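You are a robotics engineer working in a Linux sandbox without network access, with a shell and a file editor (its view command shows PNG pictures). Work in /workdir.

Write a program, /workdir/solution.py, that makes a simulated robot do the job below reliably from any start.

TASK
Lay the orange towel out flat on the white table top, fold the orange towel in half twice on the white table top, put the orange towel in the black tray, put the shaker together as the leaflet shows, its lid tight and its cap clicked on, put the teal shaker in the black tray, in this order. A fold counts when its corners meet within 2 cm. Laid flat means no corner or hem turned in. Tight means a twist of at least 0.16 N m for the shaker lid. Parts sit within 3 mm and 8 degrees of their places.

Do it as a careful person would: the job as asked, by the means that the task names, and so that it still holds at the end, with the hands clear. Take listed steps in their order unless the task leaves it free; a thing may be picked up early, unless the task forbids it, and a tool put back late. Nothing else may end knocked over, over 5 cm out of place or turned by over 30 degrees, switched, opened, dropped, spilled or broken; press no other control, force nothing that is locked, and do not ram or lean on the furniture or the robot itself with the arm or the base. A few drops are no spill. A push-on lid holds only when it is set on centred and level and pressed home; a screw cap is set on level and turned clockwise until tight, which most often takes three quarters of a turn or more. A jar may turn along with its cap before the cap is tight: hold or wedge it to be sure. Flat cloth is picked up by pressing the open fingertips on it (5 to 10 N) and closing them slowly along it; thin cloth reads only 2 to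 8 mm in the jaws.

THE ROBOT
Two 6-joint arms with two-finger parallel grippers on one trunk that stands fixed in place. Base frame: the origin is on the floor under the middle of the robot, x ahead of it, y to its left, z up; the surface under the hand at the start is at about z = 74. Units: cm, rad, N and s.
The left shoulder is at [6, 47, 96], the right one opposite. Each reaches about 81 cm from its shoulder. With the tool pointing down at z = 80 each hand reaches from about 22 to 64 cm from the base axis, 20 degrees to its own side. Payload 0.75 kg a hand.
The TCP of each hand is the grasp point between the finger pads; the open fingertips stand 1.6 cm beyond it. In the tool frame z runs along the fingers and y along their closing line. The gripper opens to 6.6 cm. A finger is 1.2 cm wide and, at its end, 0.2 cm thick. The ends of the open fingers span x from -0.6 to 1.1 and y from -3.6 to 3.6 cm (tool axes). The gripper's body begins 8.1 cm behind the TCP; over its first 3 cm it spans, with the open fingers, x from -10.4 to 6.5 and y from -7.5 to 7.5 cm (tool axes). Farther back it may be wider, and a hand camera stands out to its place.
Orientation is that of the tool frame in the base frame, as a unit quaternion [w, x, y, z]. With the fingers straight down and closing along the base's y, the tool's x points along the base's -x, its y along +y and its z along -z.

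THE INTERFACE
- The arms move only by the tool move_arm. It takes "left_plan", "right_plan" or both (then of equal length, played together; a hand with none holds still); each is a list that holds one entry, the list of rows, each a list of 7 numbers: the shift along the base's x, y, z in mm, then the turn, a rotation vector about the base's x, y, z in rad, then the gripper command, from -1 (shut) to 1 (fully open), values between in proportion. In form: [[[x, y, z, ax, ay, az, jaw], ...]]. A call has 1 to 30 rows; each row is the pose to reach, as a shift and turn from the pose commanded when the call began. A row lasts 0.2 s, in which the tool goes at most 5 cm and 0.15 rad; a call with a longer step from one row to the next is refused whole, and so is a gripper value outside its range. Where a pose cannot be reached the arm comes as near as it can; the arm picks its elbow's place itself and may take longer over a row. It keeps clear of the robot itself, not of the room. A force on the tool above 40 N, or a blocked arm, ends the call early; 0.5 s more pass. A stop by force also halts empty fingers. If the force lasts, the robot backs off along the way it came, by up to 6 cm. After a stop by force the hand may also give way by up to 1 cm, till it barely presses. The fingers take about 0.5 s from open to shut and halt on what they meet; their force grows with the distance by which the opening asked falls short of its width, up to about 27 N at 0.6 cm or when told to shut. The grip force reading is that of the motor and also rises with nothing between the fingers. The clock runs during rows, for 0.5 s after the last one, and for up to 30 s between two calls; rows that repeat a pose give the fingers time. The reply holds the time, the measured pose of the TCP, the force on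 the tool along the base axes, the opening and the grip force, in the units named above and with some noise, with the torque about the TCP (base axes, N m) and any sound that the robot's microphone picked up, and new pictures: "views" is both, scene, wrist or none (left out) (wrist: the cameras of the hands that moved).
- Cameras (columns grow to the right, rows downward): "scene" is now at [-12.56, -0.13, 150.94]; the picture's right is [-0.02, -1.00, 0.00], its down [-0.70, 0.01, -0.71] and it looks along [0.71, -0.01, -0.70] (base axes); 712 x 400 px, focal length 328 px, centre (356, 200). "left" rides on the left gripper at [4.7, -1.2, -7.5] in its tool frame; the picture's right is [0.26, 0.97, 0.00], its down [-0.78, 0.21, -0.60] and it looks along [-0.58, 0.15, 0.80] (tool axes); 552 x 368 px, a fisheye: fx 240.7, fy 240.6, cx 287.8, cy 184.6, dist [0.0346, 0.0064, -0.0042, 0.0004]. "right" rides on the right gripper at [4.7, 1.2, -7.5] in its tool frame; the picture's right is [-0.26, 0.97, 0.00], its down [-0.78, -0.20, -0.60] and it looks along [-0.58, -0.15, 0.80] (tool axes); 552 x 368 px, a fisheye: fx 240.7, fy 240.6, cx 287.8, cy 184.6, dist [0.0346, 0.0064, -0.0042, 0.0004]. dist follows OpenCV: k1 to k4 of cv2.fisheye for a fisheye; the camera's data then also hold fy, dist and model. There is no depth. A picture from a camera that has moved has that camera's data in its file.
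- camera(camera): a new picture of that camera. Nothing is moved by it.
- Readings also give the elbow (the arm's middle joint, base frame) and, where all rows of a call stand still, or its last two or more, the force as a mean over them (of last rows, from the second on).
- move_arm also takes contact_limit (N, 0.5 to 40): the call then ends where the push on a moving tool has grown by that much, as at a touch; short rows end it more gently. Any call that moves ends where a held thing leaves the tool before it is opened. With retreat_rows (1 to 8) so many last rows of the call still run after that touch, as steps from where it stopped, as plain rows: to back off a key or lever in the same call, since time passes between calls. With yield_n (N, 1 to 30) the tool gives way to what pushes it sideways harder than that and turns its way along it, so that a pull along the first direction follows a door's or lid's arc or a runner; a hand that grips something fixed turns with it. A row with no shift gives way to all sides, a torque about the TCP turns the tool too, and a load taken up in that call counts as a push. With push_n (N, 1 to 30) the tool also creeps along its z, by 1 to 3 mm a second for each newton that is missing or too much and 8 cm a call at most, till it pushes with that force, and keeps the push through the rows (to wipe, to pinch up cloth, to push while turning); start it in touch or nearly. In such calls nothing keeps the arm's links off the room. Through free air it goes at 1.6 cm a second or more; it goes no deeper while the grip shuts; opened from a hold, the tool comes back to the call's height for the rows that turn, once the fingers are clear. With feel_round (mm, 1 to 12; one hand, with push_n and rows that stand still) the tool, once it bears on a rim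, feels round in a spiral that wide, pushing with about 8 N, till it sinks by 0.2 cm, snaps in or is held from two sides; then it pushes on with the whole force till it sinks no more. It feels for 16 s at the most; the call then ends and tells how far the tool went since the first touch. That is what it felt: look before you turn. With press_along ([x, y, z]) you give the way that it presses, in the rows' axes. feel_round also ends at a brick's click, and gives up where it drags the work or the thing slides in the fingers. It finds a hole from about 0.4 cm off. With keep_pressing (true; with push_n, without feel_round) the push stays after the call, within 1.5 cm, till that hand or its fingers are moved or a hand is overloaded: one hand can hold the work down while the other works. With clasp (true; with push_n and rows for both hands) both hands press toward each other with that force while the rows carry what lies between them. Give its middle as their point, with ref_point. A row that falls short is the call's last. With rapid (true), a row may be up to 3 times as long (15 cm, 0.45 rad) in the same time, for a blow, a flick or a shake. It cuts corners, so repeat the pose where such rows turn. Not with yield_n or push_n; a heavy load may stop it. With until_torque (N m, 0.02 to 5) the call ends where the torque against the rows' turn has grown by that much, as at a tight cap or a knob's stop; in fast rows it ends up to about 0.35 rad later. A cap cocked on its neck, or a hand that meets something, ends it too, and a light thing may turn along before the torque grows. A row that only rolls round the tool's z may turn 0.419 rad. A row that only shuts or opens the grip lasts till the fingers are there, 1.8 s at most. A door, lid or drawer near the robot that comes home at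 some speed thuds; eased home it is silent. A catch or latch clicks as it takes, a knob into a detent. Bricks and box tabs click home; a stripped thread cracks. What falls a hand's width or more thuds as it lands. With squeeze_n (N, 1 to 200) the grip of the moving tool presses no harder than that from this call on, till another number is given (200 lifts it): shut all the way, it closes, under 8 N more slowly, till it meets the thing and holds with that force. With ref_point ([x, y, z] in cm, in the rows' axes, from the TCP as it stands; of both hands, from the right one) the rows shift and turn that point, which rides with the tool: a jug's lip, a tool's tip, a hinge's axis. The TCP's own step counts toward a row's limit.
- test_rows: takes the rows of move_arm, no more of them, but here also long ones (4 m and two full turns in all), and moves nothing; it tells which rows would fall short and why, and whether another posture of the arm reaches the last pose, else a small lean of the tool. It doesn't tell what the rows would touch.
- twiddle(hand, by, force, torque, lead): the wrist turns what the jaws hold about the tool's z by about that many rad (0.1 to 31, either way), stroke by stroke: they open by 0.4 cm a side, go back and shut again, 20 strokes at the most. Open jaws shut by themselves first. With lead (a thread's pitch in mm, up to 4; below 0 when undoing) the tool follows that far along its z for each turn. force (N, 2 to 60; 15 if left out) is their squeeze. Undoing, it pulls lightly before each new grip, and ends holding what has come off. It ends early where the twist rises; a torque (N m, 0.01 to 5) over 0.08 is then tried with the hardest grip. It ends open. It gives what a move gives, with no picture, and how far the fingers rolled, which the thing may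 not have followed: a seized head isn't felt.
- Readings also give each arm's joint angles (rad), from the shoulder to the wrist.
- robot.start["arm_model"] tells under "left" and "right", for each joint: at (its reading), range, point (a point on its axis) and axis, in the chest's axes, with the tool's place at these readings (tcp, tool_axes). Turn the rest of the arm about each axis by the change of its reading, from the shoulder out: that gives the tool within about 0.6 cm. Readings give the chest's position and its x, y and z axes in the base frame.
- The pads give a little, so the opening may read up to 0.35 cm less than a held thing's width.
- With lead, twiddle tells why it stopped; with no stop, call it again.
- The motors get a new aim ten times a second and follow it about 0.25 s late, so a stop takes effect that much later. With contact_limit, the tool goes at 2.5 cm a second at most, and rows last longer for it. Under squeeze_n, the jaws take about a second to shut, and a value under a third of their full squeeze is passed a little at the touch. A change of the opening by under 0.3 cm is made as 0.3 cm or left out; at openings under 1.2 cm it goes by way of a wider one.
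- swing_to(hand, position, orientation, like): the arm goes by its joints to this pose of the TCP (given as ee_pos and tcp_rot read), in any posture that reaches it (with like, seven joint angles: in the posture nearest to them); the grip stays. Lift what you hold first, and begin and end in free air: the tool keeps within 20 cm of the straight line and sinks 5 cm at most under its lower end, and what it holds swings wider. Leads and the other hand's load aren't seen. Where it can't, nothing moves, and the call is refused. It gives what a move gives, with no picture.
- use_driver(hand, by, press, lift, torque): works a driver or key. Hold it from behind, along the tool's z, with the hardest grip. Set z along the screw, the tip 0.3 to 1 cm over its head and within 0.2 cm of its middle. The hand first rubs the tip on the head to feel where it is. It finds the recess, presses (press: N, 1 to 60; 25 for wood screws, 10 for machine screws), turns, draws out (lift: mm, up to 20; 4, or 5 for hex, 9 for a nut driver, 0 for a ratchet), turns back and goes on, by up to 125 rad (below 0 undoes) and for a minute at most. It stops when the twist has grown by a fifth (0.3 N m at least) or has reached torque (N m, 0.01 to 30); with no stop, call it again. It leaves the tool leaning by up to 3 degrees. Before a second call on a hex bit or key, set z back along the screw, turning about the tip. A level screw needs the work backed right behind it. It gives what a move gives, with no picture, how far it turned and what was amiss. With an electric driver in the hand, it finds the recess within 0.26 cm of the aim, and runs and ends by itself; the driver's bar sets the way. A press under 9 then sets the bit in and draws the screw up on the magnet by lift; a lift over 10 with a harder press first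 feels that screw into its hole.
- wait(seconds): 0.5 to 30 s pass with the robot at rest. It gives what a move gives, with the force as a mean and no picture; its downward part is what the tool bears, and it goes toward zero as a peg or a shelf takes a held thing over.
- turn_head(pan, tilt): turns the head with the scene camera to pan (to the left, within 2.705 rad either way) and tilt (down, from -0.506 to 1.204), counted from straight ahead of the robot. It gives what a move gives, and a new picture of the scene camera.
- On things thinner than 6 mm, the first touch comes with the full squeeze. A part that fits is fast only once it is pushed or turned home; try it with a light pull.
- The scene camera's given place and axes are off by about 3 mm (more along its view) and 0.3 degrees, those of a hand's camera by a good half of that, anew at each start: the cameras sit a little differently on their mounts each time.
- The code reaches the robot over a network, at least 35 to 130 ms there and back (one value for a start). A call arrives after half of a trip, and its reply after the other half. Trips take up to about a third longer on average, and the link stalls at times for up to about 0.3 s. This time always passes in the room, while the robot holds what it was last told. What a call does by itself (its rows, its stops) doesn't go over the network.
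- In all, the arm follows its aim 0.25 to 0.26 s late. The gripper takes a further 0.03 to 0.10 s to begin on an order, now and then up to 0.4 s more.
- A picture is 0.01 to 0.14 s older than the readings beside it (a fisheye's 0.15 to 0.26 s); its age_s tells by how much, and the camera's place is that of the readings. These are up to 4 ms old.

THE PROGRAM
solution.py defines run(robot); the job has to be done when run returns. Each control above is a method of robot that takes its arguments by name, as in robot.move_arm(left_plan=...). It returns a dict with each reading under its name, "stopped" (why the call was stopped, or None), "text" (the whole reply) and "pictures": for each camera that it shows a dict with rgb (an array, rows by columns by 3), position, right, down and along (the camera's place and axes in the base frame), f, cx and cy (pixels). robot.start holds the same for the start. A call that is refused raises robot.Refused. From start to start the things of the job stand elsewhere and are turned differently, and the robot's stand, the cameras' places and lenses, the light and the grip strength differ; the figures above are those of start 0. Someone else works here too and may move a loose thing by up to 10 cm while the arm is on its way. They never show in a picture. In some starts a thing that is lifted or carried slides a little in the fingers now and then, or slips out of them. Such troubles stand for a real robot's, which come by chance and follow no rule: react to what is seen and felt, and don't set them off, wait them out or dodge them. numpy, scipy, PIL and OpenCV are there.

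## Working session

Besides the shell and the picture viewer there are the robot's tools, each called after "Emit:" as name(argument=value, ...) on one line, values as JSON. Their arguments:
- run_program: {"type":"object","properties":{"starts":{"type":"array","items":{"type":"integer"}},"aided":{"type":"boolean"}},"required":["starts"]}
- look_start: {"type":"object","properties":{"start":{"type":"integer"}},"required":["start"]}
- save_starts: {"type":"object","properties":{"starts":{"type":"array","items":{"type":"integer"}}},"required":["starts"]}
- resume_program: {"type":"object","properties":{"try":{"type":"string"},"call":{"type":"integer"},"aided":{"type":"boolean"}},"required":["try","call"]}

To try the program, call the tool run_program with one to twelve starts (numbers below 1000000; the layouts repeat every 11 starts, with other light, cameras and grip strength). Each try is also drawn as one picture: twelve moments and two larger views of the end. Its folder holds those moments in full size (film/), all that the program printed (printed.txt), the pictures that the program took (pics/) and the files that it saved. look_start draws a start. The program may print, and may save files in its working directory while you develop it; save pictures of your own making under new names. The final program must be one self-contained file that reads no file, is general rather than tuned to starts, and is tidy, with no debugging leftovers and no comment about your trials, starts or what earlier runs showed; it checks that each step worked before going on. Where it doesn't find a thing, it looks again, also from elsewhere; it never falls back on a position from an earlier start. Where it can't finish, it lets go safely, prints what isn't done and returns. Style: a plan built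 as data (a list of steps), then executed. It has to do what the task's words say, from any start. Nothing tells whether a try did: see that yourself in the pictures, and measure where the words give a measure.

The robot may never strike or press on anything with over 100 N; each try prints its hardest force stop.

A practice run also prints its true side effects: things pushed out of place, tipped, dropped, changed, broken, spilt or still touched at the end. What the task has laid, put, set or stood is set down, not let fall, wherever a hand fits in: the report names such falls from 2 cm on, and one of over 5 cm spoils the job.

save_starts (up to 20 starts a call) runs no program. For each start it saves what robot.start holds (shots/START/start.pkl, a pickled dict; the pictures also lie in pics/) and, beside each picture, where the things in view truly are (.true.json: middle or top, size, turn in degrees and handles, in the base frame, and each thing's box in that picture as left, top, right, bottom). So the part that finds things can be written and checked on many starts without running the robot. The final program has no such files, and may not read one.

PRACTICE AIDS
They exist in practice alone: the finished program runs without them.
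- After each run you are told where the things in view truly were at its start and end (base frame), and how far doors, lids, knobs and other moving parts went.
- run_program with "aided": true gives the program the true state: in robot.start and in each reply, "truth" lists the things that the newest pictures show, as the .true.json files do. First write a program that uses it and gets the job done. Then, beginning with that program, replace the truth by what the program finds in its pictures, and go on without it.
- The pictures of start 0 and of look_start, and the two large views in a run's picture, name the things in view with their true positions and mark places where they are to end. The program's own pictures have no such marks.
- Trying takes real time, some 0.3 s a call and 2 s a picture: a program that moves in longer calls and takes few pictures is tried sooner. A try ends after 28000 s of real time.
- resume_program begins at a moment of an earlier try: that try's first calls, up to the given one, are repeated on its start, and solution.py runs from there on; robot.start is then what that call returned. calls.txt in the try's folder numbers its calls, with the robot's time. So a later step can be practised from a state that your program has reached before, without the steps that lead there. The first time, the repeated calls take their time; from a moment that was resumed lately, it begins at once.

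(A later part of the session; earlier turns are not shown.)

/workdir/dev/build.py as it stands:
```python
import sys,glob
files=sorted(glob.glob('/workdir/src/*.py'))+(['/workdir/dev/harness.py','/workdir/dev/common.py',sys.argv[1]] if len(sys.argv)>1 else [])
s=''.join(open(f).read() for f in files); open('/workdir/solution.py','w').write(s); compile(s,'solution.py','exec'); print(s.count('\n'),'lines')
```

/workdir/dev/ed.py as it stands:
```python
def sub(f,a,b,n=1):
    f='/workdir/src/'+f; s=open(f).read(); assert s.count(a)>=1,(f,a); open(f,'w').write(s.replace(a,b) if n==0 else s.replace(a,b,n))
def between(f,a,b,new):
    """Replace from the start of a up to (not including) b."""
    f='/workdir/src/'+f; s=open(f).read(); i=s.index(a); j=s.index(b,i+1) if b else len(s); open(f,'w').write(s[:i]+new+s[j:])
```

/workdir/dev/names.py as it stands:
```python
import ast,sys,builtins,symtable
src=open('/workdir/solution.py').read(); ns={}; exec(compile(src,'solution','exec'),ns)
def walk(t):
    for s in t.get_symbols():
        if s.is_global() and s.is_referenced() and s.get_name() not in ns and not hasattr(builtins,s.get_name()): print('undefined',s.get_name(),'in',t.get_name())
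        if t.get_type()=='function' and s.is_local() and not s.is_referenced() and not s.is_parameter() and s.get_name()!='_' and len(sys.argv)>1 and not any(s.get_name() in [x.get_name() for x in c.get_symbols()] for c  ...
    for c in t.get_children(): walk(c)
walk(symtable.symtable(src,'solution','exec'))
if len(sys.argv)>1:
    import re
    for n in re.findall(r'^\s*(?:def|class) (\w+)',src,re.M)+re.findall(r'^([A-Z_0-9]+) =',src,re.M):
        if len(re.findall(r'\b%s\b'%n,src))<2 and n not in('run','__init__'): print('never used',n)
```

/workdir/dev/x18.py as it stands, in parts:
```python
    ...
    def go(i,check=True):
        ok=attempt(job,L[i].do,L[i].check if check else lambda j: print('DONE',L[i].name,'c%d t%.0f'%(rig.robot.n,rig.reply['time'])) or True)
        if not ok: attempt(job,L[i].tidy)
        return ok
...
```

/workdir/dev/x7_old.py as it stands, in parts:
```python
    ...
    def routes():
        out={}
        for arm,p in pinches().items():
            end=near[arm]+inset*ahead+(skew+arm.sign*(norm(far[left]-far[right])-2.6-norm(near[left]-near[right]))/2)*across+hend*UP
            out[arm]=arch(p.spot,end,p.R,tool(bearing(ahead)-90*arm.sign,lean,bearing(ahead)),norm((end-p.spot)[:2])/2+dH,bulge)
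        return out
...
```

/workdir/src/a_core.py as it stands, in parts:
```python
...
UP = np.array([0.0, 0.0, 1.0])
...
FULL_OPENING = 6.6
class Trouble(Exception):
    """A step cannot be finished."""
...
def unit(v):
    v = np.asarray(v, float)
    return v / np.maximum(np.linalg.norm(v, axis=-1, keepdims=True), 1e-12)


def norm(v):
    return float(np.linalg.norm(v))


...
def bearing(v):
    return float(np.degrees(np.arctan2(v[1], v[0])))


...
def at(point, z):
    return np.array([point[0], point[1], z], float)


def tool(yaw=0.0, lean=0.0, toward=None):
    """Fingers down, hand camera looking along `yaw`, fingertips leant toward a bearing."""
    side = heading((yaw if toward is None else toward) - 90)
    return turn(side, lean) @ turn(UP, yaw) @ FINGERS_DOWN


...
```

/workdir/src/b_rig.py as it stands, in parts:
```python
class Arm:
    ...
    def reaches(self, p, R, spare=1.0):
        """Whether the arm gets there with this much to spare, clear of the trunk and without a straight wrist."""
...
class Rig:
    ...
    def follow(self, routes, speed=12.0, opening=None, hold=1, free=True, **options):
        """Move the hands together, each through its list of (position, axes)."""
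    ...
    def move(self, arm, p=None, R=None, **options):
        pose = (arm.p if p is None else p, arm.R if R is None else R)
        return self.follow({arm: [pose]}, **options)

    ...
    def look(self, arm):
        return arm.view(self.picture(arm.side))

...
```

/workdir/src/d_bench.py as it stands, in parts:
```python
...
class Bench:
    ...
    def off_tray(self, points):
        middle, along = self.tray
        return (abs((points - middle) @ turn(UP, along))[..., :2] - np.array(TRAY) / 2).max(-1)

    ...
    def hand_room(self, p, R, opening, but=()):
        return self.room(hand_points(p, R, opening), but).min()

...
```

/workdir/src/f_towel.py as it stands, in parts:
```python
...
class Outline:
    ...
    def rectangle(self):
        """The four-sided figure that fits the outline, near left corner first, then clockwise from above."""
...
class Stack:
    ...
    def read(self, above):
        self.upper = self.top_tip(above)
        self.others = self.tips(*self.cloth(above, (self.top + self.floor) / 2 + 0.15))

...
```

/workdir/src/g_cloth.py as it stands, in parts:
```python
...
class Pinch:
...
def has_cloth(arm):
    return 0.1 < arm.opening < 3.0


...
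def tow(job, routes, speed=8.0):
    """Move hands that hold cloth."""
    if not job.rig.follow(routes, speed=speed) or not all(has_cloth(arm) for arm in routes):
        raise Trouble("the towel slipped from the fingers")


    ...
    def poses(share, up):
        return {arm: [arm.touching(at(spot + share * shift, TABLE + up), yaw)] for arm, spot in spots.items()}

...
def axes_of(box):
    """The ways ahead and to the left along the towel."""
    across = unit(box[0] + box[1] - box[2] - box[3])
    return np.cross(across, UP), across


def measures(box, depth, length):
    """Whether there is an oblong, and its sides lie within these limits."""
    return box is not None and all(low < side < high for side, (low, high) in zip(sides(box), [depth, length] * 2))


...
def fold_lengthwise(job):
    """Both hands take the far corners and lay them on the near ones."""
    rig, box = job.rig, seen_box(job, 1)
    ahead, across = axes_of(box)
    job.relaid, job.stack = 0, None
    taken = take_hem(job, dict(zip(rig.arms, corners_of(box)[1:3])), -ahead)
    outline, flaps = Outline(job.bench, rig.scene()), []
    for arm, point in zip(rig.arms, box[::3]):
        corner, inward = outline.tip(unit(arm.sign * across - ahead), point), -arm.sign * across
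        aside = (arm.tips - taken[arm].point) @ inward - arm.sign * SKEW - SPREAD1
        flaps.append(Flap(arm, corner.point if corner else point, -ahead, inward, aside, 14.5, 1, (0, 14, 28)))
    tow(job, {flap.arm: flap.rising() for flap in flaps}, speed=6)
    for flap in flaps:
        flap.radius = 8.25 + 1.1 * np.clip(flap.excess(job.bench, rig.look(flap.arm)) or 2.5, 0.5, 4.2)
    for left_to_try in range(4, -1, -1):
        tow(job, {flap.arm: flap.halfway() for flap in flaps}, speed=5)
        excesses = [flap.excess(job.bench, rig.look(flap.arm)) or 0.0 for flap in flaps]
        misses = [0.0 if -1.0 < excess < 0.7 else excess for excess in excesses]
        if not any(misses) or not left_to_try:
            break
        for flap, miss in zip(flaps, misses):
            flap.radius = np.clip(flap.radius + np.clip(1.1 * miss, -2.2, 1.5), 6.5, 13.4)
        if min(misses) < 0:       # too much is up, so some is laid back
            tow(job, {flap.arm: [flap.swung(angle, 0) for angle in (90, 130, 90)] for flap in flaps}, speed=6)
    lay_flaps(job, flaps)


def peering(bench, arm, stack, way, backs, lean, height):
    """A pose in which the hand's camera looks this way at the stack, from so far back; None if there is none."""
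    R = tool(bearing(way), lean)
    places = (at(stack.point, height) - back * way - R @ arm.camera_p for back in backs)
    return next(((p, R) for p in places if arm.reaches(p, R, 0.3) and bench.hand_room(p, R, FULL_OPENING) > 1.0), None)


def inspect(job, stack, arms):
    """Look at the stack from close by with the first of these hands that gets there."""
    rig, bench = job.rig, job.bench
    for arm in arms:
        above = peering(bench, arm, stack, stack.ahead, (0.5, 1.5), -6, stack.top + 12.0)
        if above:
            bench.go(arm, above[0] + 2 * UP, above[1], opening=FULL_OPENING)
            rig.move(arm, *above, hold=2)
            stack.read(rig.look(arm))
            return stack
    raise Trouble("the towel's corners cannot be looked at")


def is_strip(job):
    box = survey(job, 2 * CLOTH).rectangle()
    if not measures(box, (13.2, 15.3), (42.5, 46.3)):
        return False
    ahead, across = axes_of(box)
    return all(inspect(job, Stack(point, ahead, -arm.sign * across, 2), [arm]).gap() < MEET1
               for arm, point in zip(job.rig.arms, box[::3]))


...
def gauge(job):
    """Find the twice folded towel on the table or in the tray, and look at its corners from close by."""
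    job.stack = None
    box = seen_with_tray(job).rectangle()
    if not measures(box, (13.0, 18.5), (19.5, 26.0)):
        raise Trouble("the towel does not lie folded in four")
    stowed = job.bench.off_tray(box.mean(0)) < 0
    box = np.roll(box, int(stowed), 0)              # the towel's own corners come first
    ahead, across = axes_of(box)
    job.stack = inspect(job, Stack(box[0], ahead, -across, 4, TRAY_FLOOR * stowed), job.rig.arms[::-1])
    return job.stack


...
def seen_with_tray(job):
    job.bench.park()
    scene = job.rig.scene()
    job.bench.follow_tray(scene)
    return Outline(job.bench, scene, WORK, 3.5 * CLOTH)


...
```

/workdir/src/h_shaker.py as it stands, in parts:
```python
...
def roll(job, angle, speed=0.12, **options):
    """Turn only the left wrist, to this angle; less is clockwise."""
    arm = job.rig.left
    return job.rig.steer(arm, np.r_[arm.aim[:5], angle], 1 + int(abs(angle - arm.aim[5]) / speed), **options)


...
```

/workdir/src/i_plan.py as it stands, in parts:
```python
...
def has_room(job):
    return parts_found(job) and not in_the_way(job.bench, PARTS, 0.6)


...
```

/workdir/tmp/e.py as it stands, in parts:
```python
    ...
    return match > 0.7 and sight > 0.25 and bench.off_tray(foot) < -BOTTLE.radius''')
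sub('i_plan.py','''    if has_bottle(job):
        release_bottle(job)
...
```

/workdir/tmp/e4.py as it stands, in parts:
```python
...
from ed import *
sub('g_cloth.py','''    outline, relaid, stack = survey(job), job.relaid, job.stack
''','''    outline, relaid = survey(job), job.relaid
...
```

```bash
cd /workdir && python3 - <<'E'
import sys; sys.path.insert(0,'dev')
from ed import *
g='g_cloth.py'
sub(g,'''    if not job.rig.follow(routes, speed=speed) or not all(has_cloth(arm) for arm in routes):
        raise Trouble("the towel slipped from the fingers")
''','''    if not job.rig.follow(routes, speed=speed) and any(norm(arm.p - poses[-1][0]) > 1.2 for arm, poses in routes.items()):
        raise Trouble("a hand with the towel did not get to its place")
    if not all(has_cloth(arm) for arm in routes):
        raise Trouble("the towel slipped from the fingers")
''')
between(g,'def inspect(','def is_strip','''def inspect(job, stack, arms):
    """Look down on the stack from close by, with the first of these hands that gets there."""
    rig, bench = job.rig, job.bench
    for arm, way, back in itertools.product(arms, (stack.ahead, stack.ahead + stack.inward, stack.inward), (0.5, 1.5)):
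        R = tool(bearing(way), -6)
        p = at(stack.point, stack.top + 12.0) - back * unit(way) - R @ arm.camera_p
        if arm.reaches(p, R, 0.3) and bench.hand_room(p, R, FULL_OPENING) > 1.0:
            bench.go(arm, p + 2 * UP, R, opening=FULL_OPENING)
            rig.move(arm, p, R, hold=2)
            stack.read(rig.look(arm))
            return stack
    raise Trouble("the towel's corners cannot be looked at")


''')
between(g,'def peering(','def inspect(','')
between(g,'    box = seen_with_tray(job).rectangle()\n','    ahead, across = axes_of(box)\n    job.stack = inspect','''    box = seen_with_tray(job).rectangle()
    stowed = box is not None and job.bench.off_tray(box.mean(0)) < 0
    if stowed:
        box = np.roll(box, 1, 0)                    # the towel's own corners come first
    if not measures(box, (13.0, 18.5), (19.5, 26.0)):
        raise Trouble("the towel does not lie folded in four")
''')
sub('i_plan.py','PARTS, 0.6)','PARTS, 0.5)')
E
python3 dev/build.py && python3 dev/names.py; grep -h -A1 "   box" runs/056_start{35,36,38,40,41,43,44,45}/log.txt | grep -B1 "folded in four" | grep box | sed 's/, / /g' | cut -c1-150 | awk 'NR%2==1' | head -12; grep -n "tray" runs/056_start35/log.txt | head -3
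```

```text
2623 lines
undefined x in top
undefined y in top
undefined z in top
undefined way in top
undefined T in set_on
undefined T in screw_lid
undefined T in press_cap
undefined T in stow_shaker
   box ([[43.9 -36.0] [68.4 -40.2] [65.5 -56.1] [41.2 -52.0]] array([24.87 16.21 24.68 16.32]))
   box ([[37.9 -32.3] [61.9 -31.6] [63.4 -46.9] [38.2 -48.2]] array([24.05 15.43 25.16 15.96]))
   box ([[31.4 -4.7] [36.5 22.9] [61.8 -23.7] [36.1 -37.5]] array([28.09 53.04 29.15 33.04]))
   box ([[39.4 -36.5] [62.7 -36.3] [64.6 -52.6] [39.7 -52.3]] array([23.21 16.46 24.96 15.74]))
   box ([[39.5 -36.0] [62.8 -36.2] [63.9 -52.0] [39.8 -52.7]] array([23.25 15.88 24.13 16.72]))
   box ([[34.2 -33.8] [57.6 -39.7] [55.3 -55.8] [30.4 -49.4]] array([24.16 16.26 25.74 16.02]))
   box ([[35.4 -33.3] [58.3 -40.4] [54.3 -55.7] [30.4 -49.2]] array([24.   15.85 24.76 16.68]))
   box ([[35.4 -33.3] [58.3 -40.4] [54.3 -55.7] [30.4 -49.2]] array([24.   15.85 24.76 16.67]))
   box ([[33.2 -31.4] [56.1 -32.3] [56.2 -48.4] [31.8 -46.5]] array([22.93 16.13 24.46 15.17]))
   box ([[28.7 21.6] [57.7 23.3] [47.2 -20.5] [29.7 -21.0]] array([29.08 44.97 17.51 42.63]))
   box ([[37.7 -31.5] [60.7 -37.2] [57.8 -52.7] [34.2 -47.3]] array([23.72 15.73 24.22 16.18]))
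   box ([[39.7 -32.7] [62.6 -38.9] [60.5 -54.7] [35.9 -48.3]] array([23.71 15.93 25.36 16.04]))
4:done: find the table, the tray and the parts
249:LEFT ['fold the towel crosswise', 'put the towel in the tray', 'stand the bottle within reach of both hands', 'put the ball in its place', 'put the ring in its place', 'put the strainer in its place', 'put the lid in its place', 'screw the lid tight', 'put the cap in its place', 'put the shaker in the tray']
```

```bash
cd /workdir && python3 - <<'E'
import sys; sys.path.insert(0,'dev')
from ed import *
sub('g_cloth.py','(13.0, 18.5), (19.5, 26.0)','(13.0, 18.5), (19.5, 27.0)')
E
cat src/h_shaker.py
```

```text
# ---------------------------------------------------------------- building the shaker

# part: how high its foot is over the table where it meets the bottle, and where it sits
SEATS = {BALL: (15.0, 14.3), RING: (15.0, 12.75), STRAINER: (15.0, 14.2), LID: (15.1, 14.35), CAP: (18.35, 17.25)}
HOPS = [(0.0, 0)] * 2 + [(0.15, way) for way in (0, 180, 90, 270)] + [(0.3, way) for way in (45, 225, 135, 315)]
THREAD = (0.7, 9.4)       # the lid goes down by so many cm, in so many rad
TIGHT = 0.175             # N m
WAIST, CHEST = 7.0, 10.0  # how high the bottle is held while it is built, and while it is carried


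def site(bench):
    """Where the shaker is built: the left hand reaches it from above, the right one from the side."""
    return zone_point(bench, 7.0, 8.0, 0.0)


def print_bearing(view, foot):
    """The bearing at which the bottle's column of figures stands."""
    bearings, heights = bearing(view.p - foot) + np.arange(-66, 67), np.arange(2.05, 12.5, 0.1)
    wall = foot + BOTTLE.radius * np.array([heading(b) for b in bearings]) + heights[:, None, None] * UP
    red = view.sample(view.rgb[..., 0].astype(np.float32), view.project(wall))
    figures = np.cos(2 * np.pi * (heights - 3.1) / 2.09) @ (red - ndimage.gaussian_filter1d(red, 10, axis=0))
    return float(bearings[np.argmax(ndimage.gaussian_filter1d(figures, 13, mode="constant"))])


def stand_bottle(job):
    """Stand the bottle at the site, its figures turned to where the right hand will come from."""
    bench, spot = job.bench, site(job.bench)
    make_room(job, PARTS[1:])
    for _ in range(3):
        bench.park()
        scene, wanted = job.rig.scene(), 0.0
        if BOTTLE in bench.places and bench.spot_again(BOTTLE, scene) is not None:
            wanted = wrap(job.rig.right.outward(spot) + 170 - print_bearing(scene, bench.places[BOTTLE]))
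            if at_site(job) and abs(wanted) < 35:
                return
        pick(job, BOTTLE)
        R = turned_for(job, spot, wanted)
        if R is None:
            raise Trouble("the bottle cannot be stood where the shaker is to be built")
        put_down(job, spot, R)


def at_site(job):
    return BOTTLE in job.bench.places and norm(job.bench.places[BOTTLE] - site(job.bench)) < 3


def side_pose(arm, foot, height, back=0.0):
    """The hand lying nearly level, round the bottle's body or so far short of it."""
    outward = arm.outward(foot)
    R = tool(outward, 80 - 1.7 * np.clip(height - WAIST, 0, 3))
    return foot + height * UP - PAD * R[:, 0] - back * heading(outward), R


def hold_bottle(job):
    """Take the standing bottle from the side with the right hand, and press it onto the table."""
    rig, bench, arm = job.rig, job.bench, job.rig.right
    for _ in range(4):
        find_bottle(job)
        foot = bench.places[BOTTLE]
        if arm.q[4] > 0:
            bench.go(arm, side_pose(arm, foot, 23, 11)[0], tool(arm.outward(foot), 35), opening=FULL_OPENING)
            rig.swing(arm, *side_pose(arm, foot, 23, 11))
        for back in (8, 8, 4):
            rig.settle(arm, *side_pose(arm, foot, WAIST, back), within=0.15)
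            view = rig.look(arm)
            before, foot = foot, bench.spot_again(BOTTLE, view)
            print('   right sees', foot, foot is not None and BOTTLE.match(view, foot))
            if foot is None or back == 4 and norm(foot - before) > 1.0:
                break
            if back == 8:
                job.eye = print_bearing(view, foot) + 78.5
        else:
            rig.settle(arm, *side_pose(arm, foot, WAIST), within=0.15, speed=4)
            if clasp_bottle(job):
                rig.steer(arm, arm.bearing_down(6.0), 4)
                return
        release_bottle(job)
        bench.park(arm)
    raise Trouble("the right hand does not get hold of the bottle")


def find_bottle(job):
    bench = job.bench
    if BOTTLE not in bench.places or LID not in job.fitted and bench.spot_again(BOTTLE, job.rig.scene()) is None:
        if not bench.find_parts(bench.look_around(), [BOTTLE]):
            raise Trouble("the bottle is not to be found")


def clasp_bottle(job):
    job.rig.grip([job.rig.right], 0.0, rows=5, squeeze_n=200)
    return has_bottle(job)


def has_bottle(job):
    return job.rig.right.holding and abs(job.rig.right.opening - 2 * BOTTLE.radius) < 0.4


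def open_round_bottle(job):
    rig, arm = job.rig, job.rig.right
    rig.steer(arm, arm.bearing_down(0.0), 3)
    rig.grip([arm], FULL_OPENING, rows=6)


def release_bottle(job):
    arm = job.rig.right
    open_round_bottle(job)
    job.rig.move(arm, arm.p - 7 * heading(arm.outward(arm.p)), speed=5)


def bottle_foot(job):
    """The table point under the mouth of the held bottle."""
    return at(job.rig.right.p + job.rig.right.R @ job.mouth, TABLE)


def seat_of(job, part):
    """How high the part's foot is once it is on."""
    sunk = THREAD[0] * min(job.screwed / THREAD[1], 1.0) if part is LID else 0.0
    return 0.0 if part is BOTTLE else SEATS[part][1] - sunk


def look_from_above(job, height=BOTTLE.height):
    """The left hand's view of the bottle's top, from where it brings the parts."""
    arm, foot = job.rig.left, job.bench.places[BOTTLE]
    R = tool(arm.outward(foot))
    job.bench.go(arm, foot + (height + 2.5) * UP - R @ TIPS, R, opening=FULL_OPENING)
    return job.rig.look(arm)


def look_inside(job):
    """How bright the bottle's floor is, seen straight down its mouth, against the table."""
    arm, foot = job.rig.left, bottle_foot(job)
    R = tool(arm.outward(foot) + 80)
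    job.bench.go(arm, foot + 27.5 * UP - R @ (arm.camera_p - [0.8, 0, 0]), R)
    view = job.rig.look(arm)
    green = view.rgb[..., 1].astype(np.float32)
    floor = foot + 2 * UP + np.linspace(0.3, 1.8, 8)[:, None, None] * Part.CIRCLE
    return float(view.sample(green, view.project(floor)).mean() / np.median(green[labelled(view) == WHITE]))


def outline_of(job, part):
    """The shape that a part shows once it is on the bottle, and how high that shape's foot is."""
    return (COLLAR, SEATS[RING][1]) if part is STRAINER else (part, seat_of(job, part))


def find_mouth(job):
    """Have the left hand's camera find the top of the held bottle; tell how far that has shifted in the grip."""
    bench, right = job.bench, job.rig.right
    top = next(part for part in (LID, STRAINER, BOTTLE) if part in job.fitted + [BOTTLE])
    shape, foot = outline_of(job, top)
    view = look_from_above(job, seat_of(job, top) + top.height)
    seen = shape.fit(view, bench.places[BOTTLE] + foot * UP, reach=0.8, fine=0.01)[0]
    print('   top', top.name, seen, shape.match(view, seen))
    if shape.match(view, seen)[0] < 0.6:
        return np.inf
    bench.places[BOTTLE] = at(seen, TABLE)
    before, job.mouth = job.mouth, right.R.T @ (at(seen, TABLE + BOTTLE.height) - right.p)
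    return 0.0 if before is None else norm(job.mouth - before)


def steady_bottle(job):
    """Have the right hand hold the bottle upright, and know where its top is."""
    bench = job.bench
    if has_bottle(job) and job.mouth is not None:
        if job.fitted[-1:] == [STRAINER] or find_mouth(job) < 0.55:       # the strainer hides the mouth
            return
    if has_bottle(job):
        bench.park()
        release_bottle(job)
    make_room(job, [part for part in job.loose() if part is not BOTTLE])
    bench.park()
    hold_bottle(job)
    job.mouth = None
    if find_mouth(job) > 0:
        raise Trouble("the bottle's top is not to be made out")


def sight_held(job, adopt=True):
    """Find how the part sits between the fingers: the view, its foot, and by how much it has tipped."""
    arm, (part, foot, axes) = job.rig.left, job.held
    view, (p, R) = job.rig.look(arm), arm.pose()
    shifts = np.c_[R.T, np.zeros((3, 3))]
    tipping = np.r_[-np.cross(0.3 * R[:, 1], part.tips * UP), 0.3 * R[:, 1]]
    plain = part.fit(view, p + R @ foot, R @ axes, shifts[:2], reach=0.7, fine=0.01)
    slid = part.fit(view, *plain, shifts if part is BALL else np.vstack([shifts, tipping]), reach=1.0, fine=0.01)
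    tipped = np.degrees(norm(logm(slid[1] @ plain[1].T)))
    print('   in hand', part.name, foot, R.T @ (plain[0] - p), R.T @ (slid[0] - p), 'tipped %.1f' % tipped,
          np.array([part.match(view, *plain), part.match(view, *slid)]).ravel())
    best = slid if part.match(view, *slid)[0] > part.match(view, *plain)[0] + 0.04 else plain
    if adopt:
        if part.match(view, *best)[0] < (0.4 if part is BALL else 0.55):
            raise Trouble(f"the {part.name} does not sit well in the fingers")
        job.held = (part, R.T @ (best[0] - p), R.T @ best[1])
    return view, best[0], tipped


def level(job, R):
    """This tool, tipped so that the held part stands upright."""
    return expm(np.cross(R @ job.held[2][:, 2], UP)) @ R


def bring(job, part):
    """Fetch a part and hold it up beside the bottle's mouth; give the tool's axes for putting it on."""
    rig, bench, arm = job.rig, job.bench, job.rig.left
    pick(job, part)
    outward = arm.outward(bottle_foot(job))
    beside = bottle_foot(job) + 12.5 * heading(outward + 90)
    R = turn(UP, outward - bearing(-arm.R[:, 0])) @ arm.R
    carry(job, beside + 1.5 * UP - R @ job.held[1], R)
    view, foot, _ = sight_held(job)
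    if part is RING:
        swing = wrap(job.eye - ring_eye(view, foot))
        R = turn(UP, np.clip(swing, -165, 165)) @ R
    carry(job, beside + (SEATS[part][0] + 2.5) * UP - R @ job.held[1], R)
    sight_held(job)
    return R


def set_on(job, R):
    """Lower the held part onto its seat, trying again a hair to each side if it stops short."""
    rig, arm, part = job.rig, job.rig.left, job.held[0]
    entry, seat = SEATS[part]

    def pose(height):
        axes = level(job, R)
        if part is BALL:          # the fingertips stay out of the mouth, where they could not open
            height = max(height, BOTTLE.height + 0.35 + TIP - job.held[1][2])
        return bottle_foot(job) + height * UP + hop - axes @ job.held[1], axes

    def lower(heights, lag):
        for height in heights:
            rig.creep(arm, *pose(height))
            if not holds(arm, part):
                raise Trouble(f"the {part.name} slipped from the fingers")
            print('     miss %.2f' % height, arm.p - pose(height)[0])
            if arm.p[2] > pose(height)[0][2] + lag:
                return False
        return True

    for distance, way in HOPS:
        hop = distance * heading(way)
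        for _ in range(3):
            rig.move(arm, *pose(entry + 2.6), speed=6)
            lower(entry + np.array([2.0, 1.5, 1.0, 0.55]), 1.0)
            if norm((arm.p - pose(entry)[0])[:2]) < 0.1:
                break
        entered = lower(entry + np.array([0.15, -0.25, -0.6]), 0.4)
        T(job, 'entry', part.name)
        if entered and part is RING:
            entered = sight_held(job, adopt=False)[2] < 7.0
        if entered:
            lower(np.linspace(entry - 0.6, seat - (0.0 if part is BALL else 0.35), 2 + int(2 * (entry - seat)))[1:], 0.55)
            T(job, 'seat', part.name); print('     short', arm.p[2] - pose(seat)[0][2])
            if arm.p[2] < pose(seat)[0][2] + 0.4:
                return
        rig.move(arm, at(arm.p, pose(entry + 2.6)[0][2]), speed=3)
        sight_held(job)
    raise Trouble(f"the {part.name} does not go on")


def leave(job):
    """Let go of the part that sits on the bottle."""
    rig, arm, part = job.rig, job.rig.left, job.held[0]
    if part is not BALL:
        rig.steer(arm, arm.bearing_down(2.0), 3)
    rig.grip([arm], gape(part), rows=4)
    job.held = None
    rig.move(arm, at(arm.p, TABLE + SEATS[part][0] + part.height + TIP + 1.0), speed=4)


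def roll(job, angle, speed=0.12, **options):
    """Turn only the left wrist, to this angle; less is clockwise."""
    arm = job.rig.left
    return job.rig.steer(arm, np.r_[arm.aim[:5], angle], 1 + int(abs(angle - arm.aim[5]) / speed), **options)


def stroke(job):
    """Turn the gripped lid on; tell the twist that it ends with, over that of its free run."""
    rig, arm = job.rig, job.rig.left
    free = [0.11]
    while arm.q[5] > -2.3:
        before = arm.q[5]
        ran = roll(job, max(before - 0.6, -2.6), 0.05, until_torque=0.25)
        job.screwed += before - arm.q[5]
        twists = [rig.reply["left_moment"][2]]
        if ran and twists[0] < np.mean(free) + 0.1:
            free.append(twists[0])
            continue
        for _ in range(5):
            roll(job, arm.aim[5] - 0.04, 0.02)
            twists.append(rig.reply["left_moment"][2])
        print('     twists', twists, 'free %.3f' % np.mean(free), 'screwed %.2f' % job.screwed)
        if np.mean(twists[2:]) - np.mean(free) > TIGHT:
            return np.mean(twists[2:]) - np.mean(free)
    return 0.0


def screw_lid(job):
    """Turn the lid clockwise by its spout, stroke by stroke, until it resists."""
    rig, arm = job.rig, job.rig.left
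    steady_bottle(job)
    for _ in range(5):
        roll(job, 2.6)
        R = tool(bearing(-arm.R[:, 0]))
        p = grip_pose(LID, bottle_foot(job) + seat_of(job, LID) * UP, R)
        rig.move(arm, p + 1.8 * UP, R, opening=gape(LID))
        if rig.sink(arm, p, R) and rig.grip([arm], 0.0, rows=4) and holds(arm, LID):
            rig.steer(arm, arm.bearing_down(7.0), 3)
            before, job.twist = job.screwed, stroke(job)
            T(job, 'stroke', 'lid', 'ring')
            if job.twist and job.screwed < 0.6 * THREAD[1]:       # it binds too early: it is cocked
                roll(job, 2.6, 0.05)
                job.screwed, job.twist = before, 0.0
        rig.grip([arm], gape(LID), rows=3)
        rig.move(arm, p + 2.5 * UP, R=tool(bearing(-arm.R[:, 0])), speed=5)
        if job.twist:
            break
    roll(job, 0.0)


def lid_is_tight(job):
    return job.twist > TIGHT and sits(job, LID)


def press_cap(job):
    rig, arm = job.rig, job.rig.left
    for force in (10, 15, 20, 25, 30):
        if "snap" not in rig.heard:
            rig.steer(arm, arm.bearing_down(force), 5); T(job, 'press%d' % force, 'cap')
    if "snap" not in rig.heard:
        raise Trouble("the cap does not click")


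def fit(job, part):
    """Put the next part on the bottle."""
    steady_bottle(job)
    if part is BALL and job.empty is None:
        job.empty = look_inside(job)
    R = bring(job, part)
    job.rig.heard = ""
    set_on(job, R)
    if part is CAP:
        press_cap(job)
    leave(job)


def sits(job, part):
    """Whether the left hand's camera shows the part in its place."""
    if part is BALL:
        full = look_inside(job); print('   floor %.3f %.3f' % (job.empty, full))
        there = full > job.empty + 0.01
    else:
        shape, foot = outline_of(job, part)
        seat = bottle_foot(job) + foot * UP
        view = look_from_above(job, max(BOTTLE.height, seat_of(job, part) + part.height))
        seen = shape.fit(view, seat, reach=0.6)[0]
        print('   sits', part.name, seen - seat, np.r_[shape.match(view, seat), shape.match(view, seen)])
        there = norm(seen - seat) < 0.55 and shape.match(view, seen)[0] > (0.62 if shape is COLLAR else 0.5)
    if there and part not in job.fitted:
        job.fitted.append(part)
    return there


def tray_spot(job):
    """The spot in the far half of the tray that lies clearest of its rim and of the towel."""
    bench, scene = job.bench, job.rig.scene()
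    bench.follow_tray(scene)
    grid = Grid.around(bench.tray[0], 22, 0.25)
    towel = grid.seen(scene, labelled(scene) == ORANGE, TABLE + 2.5) > 0.5
    towel = cv2.morphologyEx(towel.astype(np.uint8), cv2.MORPH_OPEN, disc(2))
    room = np.minimum(ndimage.distance_transform_edt(1 - towel) * grid.step, -bench.off_tray(grid.points) - 1.0)
    own = (grid.points - bench.tray[0]) @ turn(UP, bench.tray[1])
    score = np.where(own[..., 0] > 6, np.minimum(room, 5.5) + 0.02 * own[..., 0] - 0.01 * abs(own[..., 1]), -9)
    best = np.unravel_index(np.argmax(score), room.shape)
    print('   tray', bench.tray, 'spot', grid.points[best], room[best])
    return grid.points[best] + TRAY_FLOOR * UP


def stow_shaker(job):
    """Carry the shaker by its body to the free end of the tray."""
    rig, bench, arm = job.rig, job.bench, job.rig.right

    def carry_along(points):
        going = rig.follow({arm: [side_pose(arm, point, grasp) for point in points]}, speed=7)
        bench.places[BOTTLE] = at(arm.p + PAD * arm.R[:, 0], TABLE)
        if not going or not has_bottle(job):
            raise Trouble("the shaker slipped from the fingers")

    bench.park()
    if not has_bottle(job):
        if BOTTLE in bench.places and bench.off_tray(bench.places[BOTTLE]) < 0:
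            return
        hold_bottle(job)
    start = at(arm.p + PAD * arm.R[:, 0], TABLE)
    open_round_bottle(job)
    rig.settle(arm, *side_pose(arm, start, CHEST), speed=3, within=0.15)
    if not clasp_bottle(job):
        raise Trouble("the right hand lost the shaker")
    T(job, 'regrip', 'ring')
    grasp, spot = arm.p[2] - TABLE, tray_spot(job)
    way = np.linspace(start, at(spot, TABLE), 13)
    carry_along(way + np.where(bench.off_tray(way) > 10, 1.5, 5.0)[:, None] * UP)
    T(job, 'over', 'ring')
    middle = bench.tray[0]
    again = tray_spot(job)
    if norm(bench.tray[0] - middle) > 2.5:
        spot = again
        carry_along([at(spot, TABLE + 5.0)])
    carry_along([spot + 1.0 * UP])
    rig.move(arm, *side_pose(arm, spot - 0.7 * UP, grasp), speed=2, free=False)
    T(job, 'down', 'ring')
    release_bottle(job)


def shaker_in_tray(job):
    bench = job.bench
    bench.park()
    scene = job.rig.scene()
    bench.follow_tray(scene)
    foot = BOTTLE.fit(scene, bench.places[BOTTLE] + TRAY_FLOOR * UP, reach=2.0)[0]
    print('   stands', foot, BOTTLE.match(scene, foot), bench.off_tray(foot))
    match, sight = BOTTLE.match(scene, foot)
    return match > 0.7 and sight > 0.25 and bench.off_tray(foot) < -BOTTLE.radius


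def drop_shaker(job):
    """Stand the shaker down if the right hand still holds it, and take that hand away."""
    arm = job.rig.right
    if has_bottle(job):
        foot = at(arm.p + PAD * arm.R[:, 0], TABLE)
        job.rig.move(arm, *side_pose(arm, foot, min(arm.p[2] - TABLE, CHEST - 0.7)), speed=2, free=False)
    if arm.q[4] < 0:
        release_bottle(job)
```

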